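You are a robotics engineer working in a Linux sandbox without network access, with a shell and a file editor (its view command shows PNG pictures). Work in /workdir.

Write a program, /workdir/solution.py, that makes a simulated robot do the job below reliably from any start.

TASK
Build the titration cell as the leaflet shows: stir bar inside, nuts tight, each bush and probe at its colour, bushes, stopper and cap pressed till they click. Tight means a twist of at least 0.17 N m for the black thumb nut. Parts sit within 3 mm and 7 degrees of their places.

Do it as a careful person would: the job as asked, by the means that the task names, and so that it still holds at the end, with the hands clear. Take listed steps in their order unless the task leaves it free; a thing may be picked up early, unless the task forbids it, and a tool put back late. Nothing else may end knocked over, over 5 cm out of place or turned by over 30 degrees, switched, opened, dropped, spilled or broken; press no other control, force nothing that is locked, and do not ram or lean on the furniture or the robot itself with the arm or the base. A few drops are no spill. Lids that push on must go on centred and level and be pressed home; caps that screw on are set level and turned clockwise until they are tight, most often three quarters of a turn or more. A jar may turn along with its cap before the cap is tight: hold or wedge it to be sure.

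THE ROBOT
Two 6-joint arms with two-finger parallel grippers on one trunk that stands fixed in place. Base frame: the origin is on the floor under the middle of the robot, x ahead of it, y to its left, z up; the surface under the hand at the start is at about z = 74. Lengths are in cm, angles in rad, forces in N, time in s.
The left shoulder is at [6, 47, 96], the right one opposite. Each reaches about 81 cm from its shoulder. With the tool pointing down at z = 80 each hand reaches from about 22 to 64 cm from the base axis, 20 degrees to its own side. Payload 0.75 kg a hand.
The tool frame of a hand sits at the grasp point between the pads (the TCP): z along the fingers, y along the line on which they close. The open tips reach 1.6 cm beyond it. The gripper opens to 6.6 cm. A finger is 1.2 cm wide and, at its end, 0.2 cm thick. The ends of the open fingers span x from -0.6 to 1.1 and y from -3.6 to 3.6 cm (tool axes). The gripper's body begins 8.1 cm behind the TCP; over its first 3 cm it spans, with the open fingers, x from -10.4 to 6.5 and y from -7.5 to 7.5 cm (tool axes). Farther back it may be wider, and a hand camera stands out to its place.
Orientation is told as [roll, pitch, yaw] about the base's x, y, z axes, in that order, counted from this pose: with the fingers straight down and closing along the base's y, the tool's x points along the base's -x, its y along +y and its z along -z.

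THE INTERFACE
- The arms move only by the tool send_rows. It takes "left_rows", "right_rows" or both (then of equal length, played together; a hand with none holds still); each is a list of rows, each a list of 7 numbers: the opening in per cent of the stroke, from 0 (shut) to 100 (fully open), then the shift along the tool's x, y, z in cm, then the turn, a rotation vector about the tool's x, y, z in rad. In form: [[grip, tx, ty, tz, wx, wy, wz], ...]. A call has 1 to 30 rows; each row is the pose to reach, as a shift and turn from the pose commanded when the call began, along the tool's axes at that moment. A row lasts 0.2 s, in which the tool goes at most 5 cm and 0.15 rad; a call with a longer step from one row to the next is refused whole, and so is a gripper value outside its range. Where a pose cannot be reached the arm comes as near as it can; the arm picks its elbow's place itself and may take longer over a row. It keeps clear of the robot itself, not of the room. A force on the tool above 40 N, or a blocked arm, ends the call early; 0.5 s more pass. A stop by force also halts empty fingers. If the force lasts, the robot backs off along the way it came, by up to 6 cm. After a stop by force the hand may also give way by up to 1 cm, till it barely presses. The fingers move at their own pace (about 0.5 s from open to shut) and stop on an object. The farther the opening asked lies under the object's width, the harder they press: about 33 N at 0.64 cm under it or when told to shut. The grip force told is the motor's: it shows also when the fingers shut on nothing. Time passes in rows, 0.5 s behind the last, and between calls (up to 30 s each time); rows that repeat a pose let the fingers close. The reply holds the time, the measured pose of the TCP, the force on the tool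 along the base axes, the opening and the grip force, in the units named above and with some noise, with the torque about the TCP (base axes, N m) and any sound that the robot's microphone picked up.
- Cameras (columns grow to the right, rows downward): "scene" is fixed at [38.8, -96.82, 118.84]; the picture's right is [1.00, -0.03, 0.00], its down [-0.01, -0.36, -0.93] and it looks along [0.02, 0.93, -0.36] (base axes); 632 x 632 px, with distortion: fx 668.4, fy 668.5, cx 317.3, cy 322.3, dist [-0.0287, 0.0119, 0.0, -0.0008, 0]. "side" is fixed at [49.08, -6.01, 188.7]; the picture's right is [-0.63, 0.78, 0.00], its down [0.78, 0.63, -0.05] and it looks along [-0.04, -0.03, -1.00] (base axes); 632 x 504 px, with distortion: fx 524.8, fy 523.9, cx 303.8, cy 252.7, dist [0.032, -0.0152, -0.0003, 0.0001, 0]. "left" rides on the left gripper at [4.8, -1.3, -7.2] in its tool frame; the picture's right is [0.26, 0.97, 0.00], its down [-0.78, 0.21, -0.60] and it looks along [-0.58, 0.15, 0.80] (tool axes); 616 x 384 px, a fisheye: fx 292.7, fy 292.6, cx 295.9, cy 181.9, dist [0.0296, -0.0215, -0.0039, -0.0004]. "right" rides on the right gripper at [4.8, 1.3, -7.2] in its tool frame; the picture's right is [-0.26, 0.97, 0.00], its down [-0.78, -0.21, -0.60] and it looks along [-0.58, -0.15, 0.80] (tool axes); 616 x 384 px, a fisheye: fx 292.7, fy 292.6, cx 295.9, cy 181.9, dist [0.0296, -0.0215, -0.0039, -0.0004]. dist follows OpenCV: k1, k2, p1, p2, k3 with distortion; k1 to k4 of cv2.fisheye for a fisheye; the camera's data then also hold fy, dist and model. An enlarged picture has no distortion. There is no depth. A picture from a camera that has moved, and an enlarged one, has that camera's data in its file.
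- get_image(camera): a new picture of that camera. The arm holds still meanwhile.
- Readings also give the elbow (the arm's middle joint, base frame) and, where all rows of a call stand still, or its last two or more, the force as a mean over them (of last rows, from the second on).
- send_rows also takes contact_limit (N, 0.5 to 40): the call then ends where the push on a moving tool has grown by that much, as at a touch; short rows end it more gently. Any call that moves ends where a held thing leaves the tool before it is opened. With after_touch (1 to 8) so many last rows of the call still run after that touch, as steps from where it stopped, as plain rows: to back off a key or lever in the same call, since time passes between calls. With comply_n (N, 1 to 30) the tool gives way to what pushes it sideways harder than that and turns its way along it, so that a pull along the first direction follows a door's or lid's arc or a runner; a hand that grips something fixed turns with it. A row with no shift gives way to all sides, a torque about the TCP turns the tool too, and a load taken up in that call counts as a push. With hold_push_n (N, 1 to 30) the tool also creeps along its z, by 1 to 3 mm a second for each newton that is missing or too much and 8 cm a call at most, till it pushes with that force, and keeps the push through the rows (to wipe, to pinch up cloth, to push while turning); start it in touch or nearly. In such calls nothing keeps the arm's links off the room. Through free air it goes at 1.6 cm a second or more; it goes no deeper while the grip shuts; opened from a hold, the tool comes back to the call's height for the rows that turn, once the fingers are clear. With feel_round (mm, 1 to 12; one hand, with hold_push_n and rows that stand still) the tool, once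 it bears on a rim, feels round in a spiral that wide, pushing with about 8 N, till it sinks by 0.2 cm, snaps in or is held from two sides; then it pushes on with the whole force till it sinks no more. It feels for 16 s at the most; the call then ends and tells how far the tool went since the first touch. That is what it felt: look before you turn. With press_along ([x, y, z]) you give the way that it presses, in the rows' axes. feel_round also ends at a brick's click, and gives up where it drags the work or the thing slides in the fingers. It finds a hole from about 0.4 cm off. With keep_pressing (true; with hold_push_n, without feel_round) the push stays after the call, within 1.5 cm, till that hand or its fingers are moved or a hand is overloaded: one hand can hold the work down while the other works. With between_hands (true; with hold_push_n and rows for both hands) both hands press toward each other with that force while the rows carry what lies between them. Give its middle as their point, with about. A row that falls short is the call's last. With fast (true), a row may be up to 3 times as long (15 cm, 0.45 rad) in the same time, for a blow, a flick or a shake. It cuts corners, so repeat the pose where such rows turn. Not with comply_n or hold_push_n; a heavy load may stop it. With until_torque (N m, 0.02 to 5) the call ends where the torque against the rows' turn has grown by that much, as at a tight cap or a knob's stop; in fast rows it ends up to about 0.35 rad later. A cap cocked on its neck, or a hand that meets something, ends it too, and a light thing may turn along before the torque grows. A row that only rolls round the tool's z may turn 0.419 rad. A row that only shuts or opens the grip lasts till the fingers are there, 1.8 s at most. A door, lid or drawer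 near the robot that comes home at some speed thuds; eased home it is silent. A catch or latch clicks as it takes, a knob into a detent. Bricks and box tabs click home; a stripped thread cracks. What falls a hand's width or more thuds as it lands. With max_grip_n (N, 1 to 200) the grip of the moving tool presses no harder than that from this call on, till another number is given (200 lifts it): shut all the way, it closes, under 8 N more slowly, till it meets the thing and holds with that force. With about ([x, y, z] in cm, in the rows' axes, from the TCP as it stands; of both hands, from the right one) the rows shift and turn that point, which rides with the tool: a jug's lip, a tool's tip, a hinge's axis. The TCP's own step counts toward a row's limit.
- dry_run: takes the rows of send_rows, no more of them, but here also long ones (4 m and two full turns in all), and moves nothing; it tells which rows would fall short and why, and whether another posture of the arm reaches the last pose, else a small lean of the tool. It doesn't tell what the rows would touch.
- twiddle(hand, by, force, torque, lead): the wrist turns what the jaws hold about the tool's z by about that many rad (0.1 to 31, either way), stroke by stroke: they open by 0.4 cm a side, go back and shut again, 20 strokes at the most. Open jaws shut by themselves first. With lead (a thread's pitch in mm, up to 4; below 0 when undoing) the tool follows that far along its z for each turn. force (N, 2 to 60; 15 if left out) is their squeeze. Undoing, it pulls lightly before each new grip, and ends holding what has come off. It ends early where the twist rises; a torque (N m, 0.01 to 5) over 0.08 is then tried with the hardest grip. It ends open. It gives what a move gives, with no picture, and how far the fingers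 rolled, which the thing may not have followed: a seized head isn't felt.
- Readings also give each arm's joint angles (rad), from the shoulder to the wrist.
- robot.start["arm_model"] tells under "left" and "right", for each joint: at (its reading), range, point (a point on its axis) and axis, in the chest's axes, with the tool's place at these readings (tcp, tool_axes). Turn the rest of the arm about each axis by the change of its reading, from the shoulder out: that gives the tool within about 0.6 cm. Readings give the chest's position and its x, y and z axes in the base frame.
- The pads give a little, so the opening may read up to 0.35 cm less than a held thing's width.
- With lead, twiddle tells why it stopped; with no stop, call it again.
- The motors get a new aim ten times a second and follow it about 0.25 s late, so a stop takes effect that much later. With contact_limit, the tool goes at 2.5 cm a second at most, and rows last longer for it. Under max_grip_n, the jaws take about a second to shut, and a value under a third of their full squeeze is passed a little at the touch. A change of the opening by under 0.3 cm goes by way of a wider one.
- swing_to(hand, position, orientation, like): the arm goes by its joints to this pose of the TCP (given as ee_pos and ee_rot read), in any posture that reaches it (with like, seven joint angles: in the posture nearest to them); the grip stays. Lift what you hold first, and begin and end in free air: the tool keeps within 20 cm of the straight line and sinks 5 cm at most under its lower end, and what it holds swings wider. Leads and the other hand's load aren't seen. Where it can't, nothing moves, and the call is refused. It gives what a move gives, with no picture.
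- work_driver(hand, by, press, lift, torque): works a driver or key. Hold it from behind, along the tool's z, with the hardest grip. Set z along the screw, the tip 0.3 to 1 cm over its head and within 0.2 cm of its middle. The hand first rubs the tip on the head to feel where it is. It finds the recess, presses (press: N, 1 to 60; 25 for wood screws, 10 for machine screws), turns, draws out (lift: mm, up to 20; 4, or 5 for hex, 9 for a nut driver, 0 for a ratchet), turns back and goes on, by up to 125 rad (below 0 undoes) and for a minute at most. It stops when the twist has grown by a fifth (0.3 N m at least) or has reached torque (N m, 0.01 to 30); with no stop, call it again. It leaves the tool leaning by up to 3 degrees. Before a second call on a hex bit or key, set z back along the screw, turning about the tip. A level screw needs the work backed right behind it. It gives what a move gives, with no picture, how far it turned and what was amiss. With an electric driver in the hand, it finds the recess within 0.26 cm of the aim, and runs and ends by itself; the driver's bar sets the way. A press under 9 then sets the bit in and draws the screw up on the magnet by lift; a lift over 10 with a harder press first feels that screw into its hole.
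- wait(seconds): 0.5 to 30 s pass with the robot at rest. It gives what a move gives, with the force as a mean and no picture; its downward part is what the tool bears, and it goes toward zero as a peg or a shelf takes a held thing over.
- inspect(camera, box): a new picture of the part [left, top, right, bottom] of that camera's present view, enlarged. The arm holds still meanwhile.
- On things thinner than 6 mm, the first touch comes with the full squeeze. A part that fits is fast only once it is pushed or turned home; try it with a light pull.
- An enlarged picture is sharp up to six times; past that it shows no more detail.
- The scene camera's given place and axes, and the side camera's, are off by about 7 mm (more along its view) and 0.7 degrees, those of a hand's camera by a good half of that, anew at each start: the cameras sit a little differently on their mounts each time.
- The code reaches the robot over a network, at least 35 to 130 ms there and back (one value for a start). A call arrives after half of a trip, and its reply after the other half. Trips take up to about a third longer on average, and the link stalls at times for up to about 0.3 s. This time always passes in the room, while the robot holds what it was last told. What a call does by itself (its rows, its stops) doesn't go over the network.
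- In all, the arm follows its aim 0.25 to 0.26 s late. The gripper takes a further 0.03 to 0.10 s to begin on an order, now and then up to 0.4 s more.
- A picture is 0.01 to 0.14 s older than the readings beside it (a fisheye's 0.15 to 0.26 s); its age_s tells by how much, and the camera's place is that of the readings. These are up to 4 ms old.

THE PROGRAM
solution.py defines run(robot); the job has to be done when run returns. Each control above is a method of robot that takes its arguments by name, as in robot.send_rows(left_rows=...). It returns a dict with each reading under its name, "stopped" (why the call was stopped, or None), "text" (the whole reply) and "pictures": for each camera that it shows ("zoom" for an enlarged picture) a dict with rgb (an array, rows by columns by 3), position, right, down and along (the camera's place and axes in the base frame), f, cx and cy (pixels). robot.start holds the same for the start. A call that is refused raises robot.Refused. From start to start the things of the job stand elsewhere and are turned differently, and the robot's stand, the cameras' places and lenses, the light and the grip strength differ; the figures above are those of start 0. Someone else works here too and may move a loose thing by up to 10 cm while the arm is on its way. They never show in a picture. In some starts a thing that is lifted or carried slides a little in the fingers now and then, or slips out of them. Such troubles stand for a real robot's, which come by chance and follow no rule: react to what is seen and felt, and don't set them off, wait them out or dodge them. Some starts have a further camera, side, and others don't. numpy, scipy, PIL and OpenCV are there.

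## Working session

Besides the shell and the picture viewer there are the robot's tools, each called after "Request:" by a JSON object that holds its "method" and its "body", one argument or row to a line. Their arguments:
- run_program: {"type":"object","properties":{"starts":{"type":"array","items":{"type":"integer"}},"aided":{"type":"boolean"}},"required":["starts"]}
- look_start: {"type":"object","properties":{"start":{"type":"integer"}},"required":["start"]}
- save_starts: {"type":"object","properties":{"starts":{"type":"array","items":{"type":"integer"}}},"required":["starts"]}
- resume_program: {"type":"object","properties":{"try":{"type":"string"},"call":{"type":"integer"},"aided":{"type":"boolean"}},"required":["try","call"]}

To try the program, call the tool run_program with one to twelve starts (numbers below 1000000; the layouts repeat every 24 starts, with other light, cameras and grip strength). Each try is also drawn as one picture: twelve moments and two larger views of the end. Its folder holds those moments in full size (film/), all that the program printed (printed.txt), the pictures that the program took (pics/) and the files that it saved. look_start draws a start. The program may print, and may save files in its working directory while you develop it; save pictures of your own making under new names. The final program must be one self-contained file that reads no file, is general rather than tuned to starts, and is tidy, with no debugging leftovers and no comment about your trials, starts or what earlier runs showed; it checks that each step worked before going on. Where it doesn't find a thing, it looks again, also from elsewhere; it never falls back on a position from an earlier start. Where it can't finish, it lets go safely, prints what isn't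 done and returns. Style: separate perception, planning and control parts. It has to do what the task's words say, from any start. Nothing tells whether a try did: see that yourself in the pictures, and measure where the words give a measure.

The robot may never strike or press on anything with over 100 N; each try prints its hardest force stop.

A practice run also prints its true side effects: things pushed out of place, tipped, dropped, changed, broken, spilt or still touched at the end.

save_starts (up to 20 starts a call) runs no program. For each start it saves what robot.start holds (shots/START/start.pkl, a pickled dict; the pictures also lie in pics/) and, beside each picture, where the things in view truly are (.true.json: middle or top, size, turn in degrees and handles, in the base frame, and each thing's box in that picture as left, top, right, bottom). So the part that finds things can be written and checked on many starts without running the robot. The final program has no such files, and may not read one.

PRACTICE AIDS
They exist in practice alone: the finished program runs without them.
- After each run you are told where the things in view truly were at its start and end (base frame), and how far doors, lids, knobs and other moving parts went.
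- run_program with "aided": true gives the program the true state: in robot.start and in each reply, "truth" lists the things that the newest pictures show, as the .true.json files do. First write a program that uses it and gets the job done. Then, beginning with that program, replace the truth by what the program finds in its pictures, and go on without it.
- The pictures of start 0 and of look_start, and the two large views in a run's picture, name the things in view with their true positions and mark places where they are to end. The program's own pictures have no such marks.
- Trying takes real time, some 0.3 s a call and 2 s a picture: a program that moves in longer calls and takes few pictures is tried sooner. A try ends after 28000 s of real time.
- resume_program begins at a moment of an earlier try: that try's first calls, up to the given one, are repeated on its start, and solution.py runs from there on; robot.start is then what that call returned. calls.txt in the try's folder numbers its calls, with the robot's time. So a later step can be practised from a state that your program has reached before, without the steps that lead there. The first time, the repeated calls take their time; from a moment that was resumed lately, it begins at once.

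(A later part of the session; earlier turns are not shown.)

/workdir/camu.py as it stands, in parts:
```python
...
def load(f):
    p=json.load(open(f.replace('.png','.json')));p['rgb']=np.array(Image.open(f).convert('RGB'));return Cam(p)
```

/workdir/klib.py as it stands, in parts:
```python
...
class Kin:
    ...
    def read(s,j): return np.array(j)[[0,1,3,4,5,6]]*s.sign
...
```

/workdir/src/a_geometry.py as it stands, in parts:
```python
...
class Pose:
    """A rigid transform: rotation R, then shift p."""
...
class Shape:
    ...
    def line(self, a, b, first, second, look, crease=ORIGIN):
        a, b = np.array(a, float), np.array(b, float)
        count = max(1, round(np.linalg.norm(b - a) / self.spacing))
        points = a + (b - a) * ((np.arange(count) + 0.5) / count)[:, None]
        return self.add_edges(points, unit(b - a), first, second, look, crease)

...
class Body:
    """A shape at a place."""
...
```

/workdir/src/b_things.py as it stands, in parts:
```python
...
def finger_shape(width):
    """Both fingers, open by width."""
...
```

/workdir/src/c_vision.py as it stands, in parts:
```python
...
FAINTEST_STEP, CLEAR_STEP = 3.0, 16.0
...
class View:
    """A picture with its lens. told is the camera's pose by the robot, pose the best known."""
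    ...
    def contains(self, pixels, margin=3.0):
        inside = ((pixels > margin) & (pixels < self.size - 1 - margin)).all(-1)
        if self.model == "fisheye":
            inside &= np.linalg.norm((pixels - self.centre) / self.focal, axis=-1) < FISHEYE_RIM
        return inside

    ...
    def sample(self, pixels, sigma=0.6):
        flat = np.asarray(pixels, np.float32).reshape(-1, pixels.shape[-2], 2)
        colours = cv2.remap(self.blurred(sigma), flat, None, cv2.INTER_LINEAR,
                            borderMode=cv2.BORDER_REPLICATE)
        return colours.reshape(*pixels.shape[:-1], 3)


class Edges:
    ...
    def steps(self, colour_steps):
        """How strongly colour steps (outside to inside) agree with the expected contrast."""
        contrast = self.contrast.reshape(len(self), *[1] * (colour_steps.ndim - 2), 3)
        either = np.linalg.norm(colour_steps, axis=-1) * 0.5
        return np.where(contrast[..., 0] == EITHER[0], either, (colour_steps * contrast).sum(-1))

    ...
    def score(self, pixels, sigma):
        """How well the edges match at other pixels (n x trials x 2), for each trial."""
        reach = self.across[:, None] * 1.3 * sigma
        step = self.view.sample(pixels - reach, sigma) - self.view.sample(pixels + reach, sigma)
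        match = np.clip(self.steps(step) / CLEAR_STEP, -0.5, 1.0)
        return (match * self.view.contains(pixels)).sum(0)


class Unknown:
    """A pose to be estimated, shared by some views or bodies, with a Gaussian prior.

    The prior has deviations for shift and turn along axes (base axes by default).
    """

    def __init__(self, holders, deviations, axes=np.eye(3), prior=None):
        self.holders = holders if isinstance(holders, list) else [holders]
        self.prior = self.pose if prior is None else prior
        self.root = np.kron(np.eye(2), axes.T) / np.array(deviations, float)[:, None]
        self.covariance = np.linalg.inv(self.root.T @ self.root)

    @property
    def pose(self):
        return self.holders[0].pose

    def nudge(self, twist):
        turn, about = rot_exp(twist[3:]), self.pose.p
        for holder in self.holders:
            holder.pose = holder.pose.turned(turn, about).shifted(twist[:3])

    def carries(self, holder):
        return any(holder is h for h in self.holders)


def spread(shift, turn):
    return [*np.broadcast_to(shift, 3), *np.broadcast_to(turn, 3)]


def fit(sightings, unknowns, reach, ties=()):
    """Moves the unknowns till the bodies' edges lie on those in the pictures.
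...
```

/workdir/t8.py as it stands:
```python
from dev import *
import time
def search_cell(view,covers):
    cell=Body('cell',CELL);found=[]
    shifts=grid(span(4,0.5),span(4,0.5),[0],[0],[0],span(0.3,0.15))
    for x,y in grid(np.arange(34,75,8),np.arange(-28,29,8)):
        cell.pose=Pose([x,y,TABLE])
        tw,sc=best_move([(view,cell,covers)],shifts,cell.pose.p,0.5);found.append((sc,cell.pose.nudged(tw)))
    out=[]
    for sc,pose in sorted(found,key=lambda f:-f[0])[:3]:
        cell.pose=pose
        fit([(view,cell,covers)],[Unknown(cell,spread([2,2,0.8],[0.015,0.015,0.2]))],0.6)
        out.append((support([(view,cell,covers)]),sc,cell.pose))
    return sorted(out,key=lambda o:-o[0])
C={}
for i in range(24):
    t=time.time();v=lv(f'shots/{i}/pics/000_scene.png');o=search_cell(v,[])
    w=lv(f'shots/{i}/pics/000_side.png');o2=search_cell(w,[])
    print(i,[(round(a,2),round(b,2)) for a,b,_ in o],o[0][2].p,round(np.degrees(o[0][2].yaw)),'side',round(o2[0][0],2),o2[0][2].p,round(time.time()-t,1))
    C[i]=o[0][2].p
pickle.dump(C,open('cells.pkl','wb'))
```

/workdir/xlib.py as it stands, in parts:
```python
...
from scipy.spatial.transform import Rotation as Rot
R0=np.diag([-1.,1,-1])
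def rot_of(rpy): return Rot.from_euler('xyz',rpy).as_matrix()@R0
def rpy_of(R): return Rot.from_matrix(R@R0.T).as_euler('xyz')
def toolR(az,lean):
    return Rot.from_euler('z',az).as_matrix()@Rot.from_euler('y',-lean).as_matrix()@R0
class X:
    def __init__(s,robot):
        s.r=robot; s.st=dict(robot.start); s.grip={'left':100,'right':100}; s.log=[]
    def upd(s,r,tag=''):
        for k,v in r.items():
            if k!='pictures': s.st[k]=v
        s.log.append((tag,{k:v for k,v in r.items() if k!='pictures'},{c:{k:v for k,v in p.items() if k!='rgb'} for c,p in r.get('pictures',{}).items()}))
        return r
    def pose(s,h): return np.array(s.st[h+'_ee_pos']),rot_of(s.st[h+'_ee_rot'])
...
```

```bash
cd /workdir; python - <<'EOF'
s=open('src/c_vision.py').read()
a=s.index("        reach = self.across[:, None] * 1.3");b=s.index("class Unknown")
s=s[:a]+'''        def step(direction):
            reach = direction[:, None] * 1.3 * sigma
            return self.steps(self.view.sample(pixels - reach, sigma)
                              - self.view.sample(pixels + reach, sigma))

        across, along = step(self.across), np.abs(step(self.along))
        match = (across - along * (across > 0)) / (np.abs(across) + along + 0.3 * CLEAR_STEP)
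        return (match * self.view.contains(pixels)).sum(0)


'''+s[b:]
open('src/c_vision.py','w').write(s)
s=open('t8.py').read()
a=s.index("C={}")
s=s[:a].replace("[:3]","[:5]").replace("spread([2,2,0.8],[0.015,0.015,0.2]))],0.6)","spread(2,TURN))],0.8);fit([(view,cell,covers)],[Unknown(cell,spread(2,TURN))],0.4)")+'''
R0=np.diag([-1.,1,-1])
def toolpose(s,h): return Pose(s[h+'_ee_pos'],Rotation.from_euler('xyz',s[h+'_ee_rot']).as_matrix()@R0)
C={}
for i in range(int(sys.argv[1]),24,2):
    S=pickle.load(open(f'shots/{i}/start.pkl','rb'));line=[]
    for cam in ('scene','left','right'):
        v=View(S['pictures'][cam]);cov=[] if cam=='scene' else [Body('f',finger_shape(6.6),toolpose(S,cam))]
        TURN=[0.015,0.015,0.2] if cam=='scene' else [0.07,0.07,0.2]
        o=search_cell(v,cov);line.append(f"{cam} {o[0][0]:.2f}/{o[0][1]:.2f} next {o[-1][0]:.2f}/{o[-1][1]:.2f} {o[0][2].p.round(0)}")
        if cam=='scene': C[i]=o[0][2].p
    print(i,*line,sep=' | ')
'''
open('t8.py','w').write(s)
EOF
export OMP_NUM_THREADS=1; python -c "import dev"; (python t8.py 0 > /tmp/a & sleep 2; python t8.py 1 > /tmp/b; wait; cat /tmp/a /tmp/b | sort -n)
```

```text
0 | scene 0.72/0.13 next 0.24/0.05 [49.  0. 75.] | left 0.78/0.27 next 0.00/0.39 [48.  0. 73.] | right 0.78/0.35 next 0.00/0.17 [48. -3. 74.]
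1 | scene 0.77/0.11 next 0.27/0.03 [57. -5. 76.] | left 0.79/0.26 next 0.21/0.21 [56. -6. 74.] | right 1.00/0.42 next 0.00/0.17 [ 54. -25.  74.]
2 | scene 0.72/0.16 next 0.22/0.04 [52. -5. 74.] | left 0.79/0.25 next 0.00/0.27 [54. -4. 75.] | right 0.80/0.30 next 0.00/0.37 [62. 10. 74.]
3 | scene 0.74/0.16 next 0.32/0.06 [48. -6. 73.] | left 1.00/0.36 next 0.00/0.32 [ 59. -26.  74.] | right 0.86/0.52 next 0.00/0.34 [59. 19. 74.]
4 | scene 0.93/0.23 next 0.18/0.03 [52. -6. 74.] | left 0.77/0.32 next 0.00/0.31 [ 58. -26.  74.] | right 0.61/0.29 next 0.00/0.29 [74.  0. 73.]
5 | scene 0.74/0.14 next 0.05/0.05 [59.  2. 74.] | left 0.22/0.30 next 0.00/0.26 [ 47. -14.  74.] | right 0.92/0.69 next 0.00/0.31 [59. 30. 74.]
6 | scene 0.90/0.07 next 0.19/0.05 [ 48. -10.  75.] | left 0.53/0.24 next 0.00/0.30 [57. 33. 75.] | right 0.38/0.26 next 0.00/0.30 [56. 31. 74.]
7 | scene 0.84/0.26 next 0.28/0.03 [49. -1. 73.] | left 0.88/0.31 next 0.12/0.23 [ 53. -14.  74.] | right 0.71/0.26 next 0.00/0.23 [49. -3. 75.]
8 | scene 0.71/0.14 next 0.22/0.04 [ 46. -11.  74.] | left 0.75/0.33 next 0.00/0.26 [ 48. -28.  74.] | right 0.47/0.53 next 0.00/0.40 [ 47. -14.  74.]
9 | scene 0.78/0.14 next 0.12/0.03 [53.  0. 74.] | left 0.84/0.25 next 0.00/0.29 [54.  2. 74.] | right 0.68/0.29 next 0.23/0.31 [52. -3. 75.]
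10 | scene 0.79/0.17 next 0.45/0.14 [ 48. -12.  73.] | left 0.33/0.21 next 0.00/0.30 [54. 27. 75.] | right 0.65/0.45 next 0.00/0.31 [45. 31. 74.]
11 | scene 0.78/0.18 next 0.21/0.05 [ 48. -10.  75.] | left 0.47/0.25 next 0.19/0.24 [ 53. -17.  75.] | right 0.17/0.29 next 0.00/0.31 [52.  1. 74.]
12 | scene 0.82/0.20 next 0.14/0.04 [54.  2. 73.] | left 0.85/0.31 next 0.23/0.28 [ 73. -13.  74.] | right 0.93/0.42 next 0.19/0.11 [ 57. -14.  74.]
13 | scene 0.78/0.24 next 0.18/0.10 [48. -1. 73.] | left 0.33/0.38 next 0.00/0.49 [ 75. -16.  74.] | right 0.59/0.35 next 0.27/0.22 [56. 27. 74.]
14 | scene 0.87/0.25 next 0.25/0.03 [ 53. -11.  74.] | left 0.23/0.17 next 0.00/0.21 [48. 24. 75.] | right 0.45/0.26 next 0.00/0.24 [47. 32. 74.]
15 | scene 0.53/0.15 next 0.19/0.04 [47. 14. 74.] | left 0.43/0.24 next 0.04/0.18 [ 74. -16.  74.] | right 0.92/0.41 next 0.00/0.44 [62. 13. 74.]
16 | scene 0.83/0.08 next 0.14/0.06 [ 54. -11.  74.] | left 0.68/0.22 next 0.00/0.36 [ 53. -17.  73.] | right 0.80/0.27 next 0.00/0.26 [61. 32. 75.]
17 | scene 0.86/0.15 next 0.20/0.04 [46. -5. 75.] | left 0.45/0.37 next 0.00/0.32 [53. 30. 74.] | right 0.58/0.21 next 0.00/0.24 [69. -0. 73.]
18 | scene 0.92/0.28 next 0.18/0.04 [ 43. -11.  74.] | left 1.00/0.42 next 0.50/0.28 [ 72. -30.  74.] | right 0.81/0.30 next 0.00/0.23 [45. 28. 75.]
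19 | scene 0.75/0.23 next 0.13/0.13 [ 47. -11.  73.] | left 0.76/0.29 next 0.00/0.23 [ 48. -10.  75.] | right 0.72/0.30 next 0.00/0.31 [ 47. -14.  76.]
20 | scene 0.79/0.19 next 0.12/0.03 [52. -6. 74.] | left 0.82/0.43 next 0.00/0.32 [ 59. -21.  75.] | right 0.52/0.17 next 0.12/0.17 [69. -4. 75.]
21 | scene 0.77/0.17 next 0.27/0.05 [46.  0. 75.] | left 0.82/0.29 next 0.10/0.28 [47. -1. 74.] | right 0.83/0.44 next 0.00/0.33 [57. 29. 74.]
22 | scene 0.72/0.13 next 0.27/0.04 [47.  1. 76.] | left 0.64/0.27 next 0.00/0.28 [51. -9. 73.] | right 1.00/0.33 next 0.00/0.40 [62. 28. 74.]
23 | scene 0.79/0.05 next 0.18/0.05 [44. -0. 74.] | left 0.98/0.28 next 0.16/0.15 [ 54. -13.  74.] | right 0.28/0.14 next 0.00/0.19 [38. -3. 73.]
```

```bash
cd /workdir; ls; wc -l src/*.py; cat src/a_geometry.py
```

```text
_all.py
an1.py
an2.py
an3.py
an4.py
bundle.py
camu.py
cells.pkl
dev.py
e1.py
klib.py
meas.py
mont.py
mounts.pkl
old
pics
runs
shots
solution.py
src
start0
t1.py
t2.py
t3.pkl
t3.py
t4.py
t4_0.pkl
t4_1.pkl
t4_2.pkl
t4_5.pkl
t5.py
t6.py
t7.py
t8.py
tab.py
v
xlib.py
  327 src/a_geometry.py
  208 src/b_things.py
  326 src/c_vision.py
  861 total
import itertools
from dataclasses import dataclass, field
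from functools import cached_property, lru_cache

import cv2
import numpy as np
from scipy.spatial import ConvexHull
from scipy.spatial.transform import Rotation

# ======================================================================================
# Geometry (cm, rad)
# ======================================================================================

UP = np.array([0.0, 0.0, 1.0])
ORIGIN = np.zeros(3)


def unit(v):
    v = np.asarray(v, float)
    return v / (np.linalg.norm(v, axis=-1, keepdims=True) + 1e-12)


def wrap(angle):
    return (angle + np.pi) % (2 * np.pi) - np.pi


def plane_turn(angle, i, j):
    """The rotation, or a stack of them, that takes axis i toward axis j."""
    R = np.zeros((*np.shape(angle), 3, 3))
    R[..., 3 - i - j, 3 - i - j] = 1.0
    R[..., i, i] = R[..., j, j] = np.cos(angle)
    R[..., j, i] = np.sin(angle)
    R[..., i, j] = -R[..., j, i]
    return R


def rot_z(angle):
    return plane_turn(angle, 0, 1)


def rot_y(angle):
    return plane_turn(angle, 2, 0)


def rot_exp(w):
    return Rotation.from_rotvec(np.array(w, float)).as_matrix()


def rot_log(R):
    return Rotation.from_matrix(R).as_rotvec()


def rot_between(a, b):
    """The least rotation that takes direction a to direction b."""
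    axis = np.cross(a, b)
    return rot_exp(unit(axis) * np.arctan2(np.linalg.norm(axis), np.dot(a, b)))


def bearing(v):
    return np.arctan2(v[1], v[0])


def flat_distance(a, b):
    return float(np.hypot(a[0] - b[0], a[1] - b[1]))


def grid(*axes):
    return np.array(list(itertools.product(*axes)), float)


def span(half, step):
    """Evenly spaced values from -half to half, with 0 among them."""
    count = int(np.ceil(half / step - 1e-9))
    return np.linspace(-half, half, 2 * count + 1)


def lever(arm):
    """Takes a twist about one point to the same twist about a point that lies arm from it."""
    matrix = np.eye(6)
    matrix[:3, 3:] = np.cross(np.eye(3), arm).T
    return matrix


class Pose:
    """A rigid transform: rotation R, then shift p."""

    def __init__(self, p=ORIGIN, R=np.eye(3)):
        self.p, self.R = np.array(p, float), np.array(R, float)

    def __matmul__(self, other):
        R = self.R @ other.R
        return Pose(self.R @ other.p + self.p, 1.5 * R - 0.5 * R @ R.T @ R)  # kept orthonormal

    def __call__(self, points):
        return np.asarray(points, float) @ self.R.T + self.p

    def inverse(self):
        return Pose(-self.R.T @ self.p, self.R.T)

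    def shifted(self, shift):
        return Pose(self.p + shift, self.R)

    def raised(self, height):
        return self.shifted(UP * height)

    def turned(self, R, about):
        return Pose(about + R @ (self.p - about), R @ self.R)

    def nudged(self, twist):
        """Shifted and turned about its own origin, both along the outer axes."""
        return Pose(self.p + twist[:3], rot_exp(twist[3:]) @ self.R)

    def spun(self, angle):
        """Turned about its own z axis."""
        return Pose(self.p, self.R @ rot_z(angle))

    def twist_to(self, other):
        return np.r_[other.p - self.p, rot_log(other.R @ self.R.T)]

    @property
    def axis(self):
        return self.R[:, 2]

    @property
    def tilt(self):
        return float(np.arccos(np.clip(self.R[2, 2], -1, 1)))

    @property
    def yaw(self):
        return bearing(self.R[:, 0])


class Solid:
    """A convex body, kept as its corners and its bounding planes."""

    def __init__(self, corners):
        hull = ConvexHull(np.asarray(corners, float))
        self.corners, self.faces = hull.points[hull.vertices], hull.points[hull.simplices]
        self.planes = np.unique(hull.equations.round(6), axis=0)
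        self.middle = (self.corners.min(0) + self.corners.max(0)) / 2
        self.radius = np.linalg.norm(self.corners - self.middle, axis=1).max()

    def distance(self, points):
        """Signed distance; it errs on the short side near corners."""
        return (points @ self.planes[:, :3].T + self.planes[:, 3]).max(-1)

    def surface(self, spacing):
        """Its corners, and points all over its faces about spacing apart."""
        points = [self.corners]
        for face in self.faces:
            count = int(2 * np.ptp(face, axis=0).max() / spacing) + 1
            shares = grid(range(count + 1), range(count + 1))
            shares = shares[shares.sum(1) <= count] / count
            points.append(face[0] + shares @ (face[1:] - face[0]))
        points = np.vstack(points)
        _, first = np.unique((points / spacing).round(), axis=0, return_index=True)
        return points[np.union1d(first, np.arange(len(self.corners)))]

    def hides(self, eye, points, grow):
        """Which of the points lie behind the solid, grown by a margin, as seen from eye."""
        rays = points - eye
        slope = rays @ self.planes[:, :3].T
        slope[np.abs(slope) < 1e-9] = 1e-9
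        t = -(self.planes[:, :3] @ eye + self.planes[:, 3] - grow) / slope
        enter = np.where(slope < 0, t, 0.0).max(1)
        leave = np.where(slope > 0, t, 1.0).min(1)
        return enter < np.minimum(leave, 1 - 0.03 / np.linalg.norm(rays, axis=1))


def circle(radius, count, at=(0.0, 0.0), phase=0.0):
    a = phase + np.arange(count) * 2 * np.pi / count
    return np.c_[np.cos(a), np.sin(a)] * radius + at


def rectangle(half_x, half_y, at=(0.0, 0.0), rounding=0.0):
    signs = np.array([[1, 1], [-1, 1], [-1, -1], [1, -1]])
    centres = signs * [half_x - rounding, half_y - rounding] + at
    if not rounding:
        return centres
    return outline(np.vstack([circle(rounding, 12, c) for c in centres]))


def outline(points):
    return points[ConvexHull(points).vertices]


def at_height(points, z):
    return np.c_[points, np.full(len(points), z)]


def slab(polygon, z0, z1):
    return Solid(np.vstack([at_height(polygon, z0), at_height(polygon, z1)]))


class Shape:
    """What a thing looks like (edge samples) and the room it takes (convex solids).

    An edge sample holds its point, its tangent, the normals of the two faces that meet in
    it, and two contrasts as RGB weights: the thing against its background, for when the
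    edge is an outline, and the first face against the second, for when both are seen.
    Solids hide what lies behind them or within their halo; glass only takes room.
    """

    def __init__(self, spacing=0.1, solids=(), halo=0.05):
        self.spacing, self.halo = spacing, halo
        self.edges = np.zeros((0, 6, 3))
        self.solids, self.glass = list(solids), []

    @cached_property
    def hull(self):
        return Solid(np.vstack([solid.corners for solid in self.solids + self.glass]))

    @cached_property
    def skin(self):
        return np.vstack([solid.surface(0.6) for solid in self.solids])

    def add_edges(self, points, tangent, first, second, look, crease=ORIGIN):
        columns = np.broadcast_arrays(points, tangent, unit(first), unit(second), look, crease)
        self.edges = np.concatenate([self.edges, np.stack(columns, 1)])
        return self

    def line(self, a, b, first, second, look, crease=ORIGIN):
        a, b = np.array(a, float), np.array(b, float)
        count = max(1, round(np.linalg.norm(b - a) / self.spacing))
        points = a + (b - a) * ((np.arange(count) + 0.5) / count)[:, None]
        return self.add_edges(points, unit(b - a), first, second, look, crease)

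    def rim(self, radius, z, first, second, look, crease=ORIGIN, at=(0.0, 0.0)):
        """A level circle between two faces whose normals are given as (radial, upward)."""
        count = int(np.clip(2 * np.pi * radius / self.spacing, 20, 120))
        radial = at_height(circle(1.0, count), 0.0)
        return self.add_edges(radial * radius + [*at, z], np.cross(UP, radial),
                              radial * first[0] + UP * first[1],
                              radial * second[0] + UP * second[1], look, crease)

    def paint(self, radius, z, contrast, at=(0.0, 0.0)):
        """A circle on a level face, with the contrast of its inside against its outside."""
        return self.rim(radius, z, (-0.01, 1), (0.01, 1), ORIGIN, contrast, at)

    def lathe(self, profile, look, at=(0.0, 0.0), top=ORIGIN, ends=(True, True), solid=True):
        """A convex body of revolution; profile lists (radius, z) from the bottom up."""
        profile = np.array(profile, float)
        steps = np.diff(profile, axis=0)
        normals = [(0, -1), *unit(steps[:, ::-1] * [1, -1]), (0, 1)]
        last = len(profile) - 1
        for k, (radius, z) in enumerate(profile):
            if (k > 0 or ends[0]) and (k < last or ends[1]):
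                self.rim(radius, z, normals[k + 1], normals[k], look,
                         top if k == last else ORIGIN, at)
        sides = 40
        spokes = at_height(circle(1.0, sides), 0.0)
        before, after = (at_height(circle(1.0, sides, phase=s * np.pi / sides), 0.0)
                         for s in (-1, 1))
        for (r0, z0), (r1, z1), (out, up) in zip(profile, profile[1:], normals[1:]):
            if z1 - z0 > 0.25:
                for spoke, a, b in zip(spokes, before, after):
                    self.line(spoke * r0 + [*at, z0], spoke * r1 + [*at, z1],
                              a * out + UP * up, b * out + UP * up, look)
        if solid:
            self.solids.append(Solid(np.vstack([at_height(circle(r, 16, at), z)
                                                for r, z in profile])))
        return self

    def loft(self, lower, upper, look, top=ORIGIN, rims=(None, None)):
        """A convex body between two level polygons (n x 3) that run anticlockwise."""
        normals = unit(np.cross(np.roll(lower, -1, 0) - lower, upper - lower))
        below, above = (look if rim is None else rim for rim in rims)
        for k, normal in enumerate(normals):
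            following = (k + 1) % len(lower)
            self.line(upper[k], upper[following], UP, normal, above, top)
            self.line(lower[k], lower[following], normal, -UP, below)
            self.line(lower[k], upper[k], normals[k - 1], normal, look)
        self.solids.append(Solid(np.vstack([lower, upper])))
        return self

    def prism(self, polygon, z0, z1, look, top=ORIGIN, rims=(None, None)):
        return self.loft(at_height(polygon, z0), at_height(polygon, z1), look, top, rims)

    def finished(self):
        """Drops the samples that have no contrast to look for."""
        self.edges = self.edges[np.abs(self.edges[:, 4:]).sum((1, 2)) > 0]
        return self


class Body:
    """A shape at a place."""

    def __init__(self, name, shape, pose=None):
        self.name, self.shape, self.pose = name, shape, pose

    def at(self, pose):
        return Body(self.name, self.shape, pose)

    @property
    def middle(self):
        return self.pose(self.shape.hull.middle)

    @property
    def top(self):
        return self.pose(self.shape.hull.corners)[:, 2].max()

    def gaps(self, points, most):
        """How far each point lies from the body, counted up to most."""
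        gaps = np.full(len(points), float(most))
        hull = self.shape.hull
        near = np.flatnonzero(((points - self.middle) ** 2).sum(1) < (hull.radius + most) ** 2)
        if len(near):
            local = (points[near] - self.pose.p) @ self.pose.R
            for solid in self.shape.solids + self.shape.glass:
                gaps[near] = np.minimum(gaps[near], solid.distance(local))
        return gaps

    def hides(self, eye, points, grow):
        hidden = np.zeros(len(points), bool)
        eye, points = (eye - self.pose.p) @ self.pose.R, (points - self.pose.p) @ self.pose.R
        rays = unit(points - eye)

        def in_line(solid):
            offset = solid.middle - eye
            return offset @ offset - (rays @ offset) ** 2 < (solid.radius + 2 * abs(grow)) ** 2

        if in_line(self.shape.hull).any():
            for solid in self.shape.solids:
                near = in_line(solid) & ~hidden
                if near.any():
                    hidden[near] = solid.hides(eye, points[near], grow)
        return hidden
```

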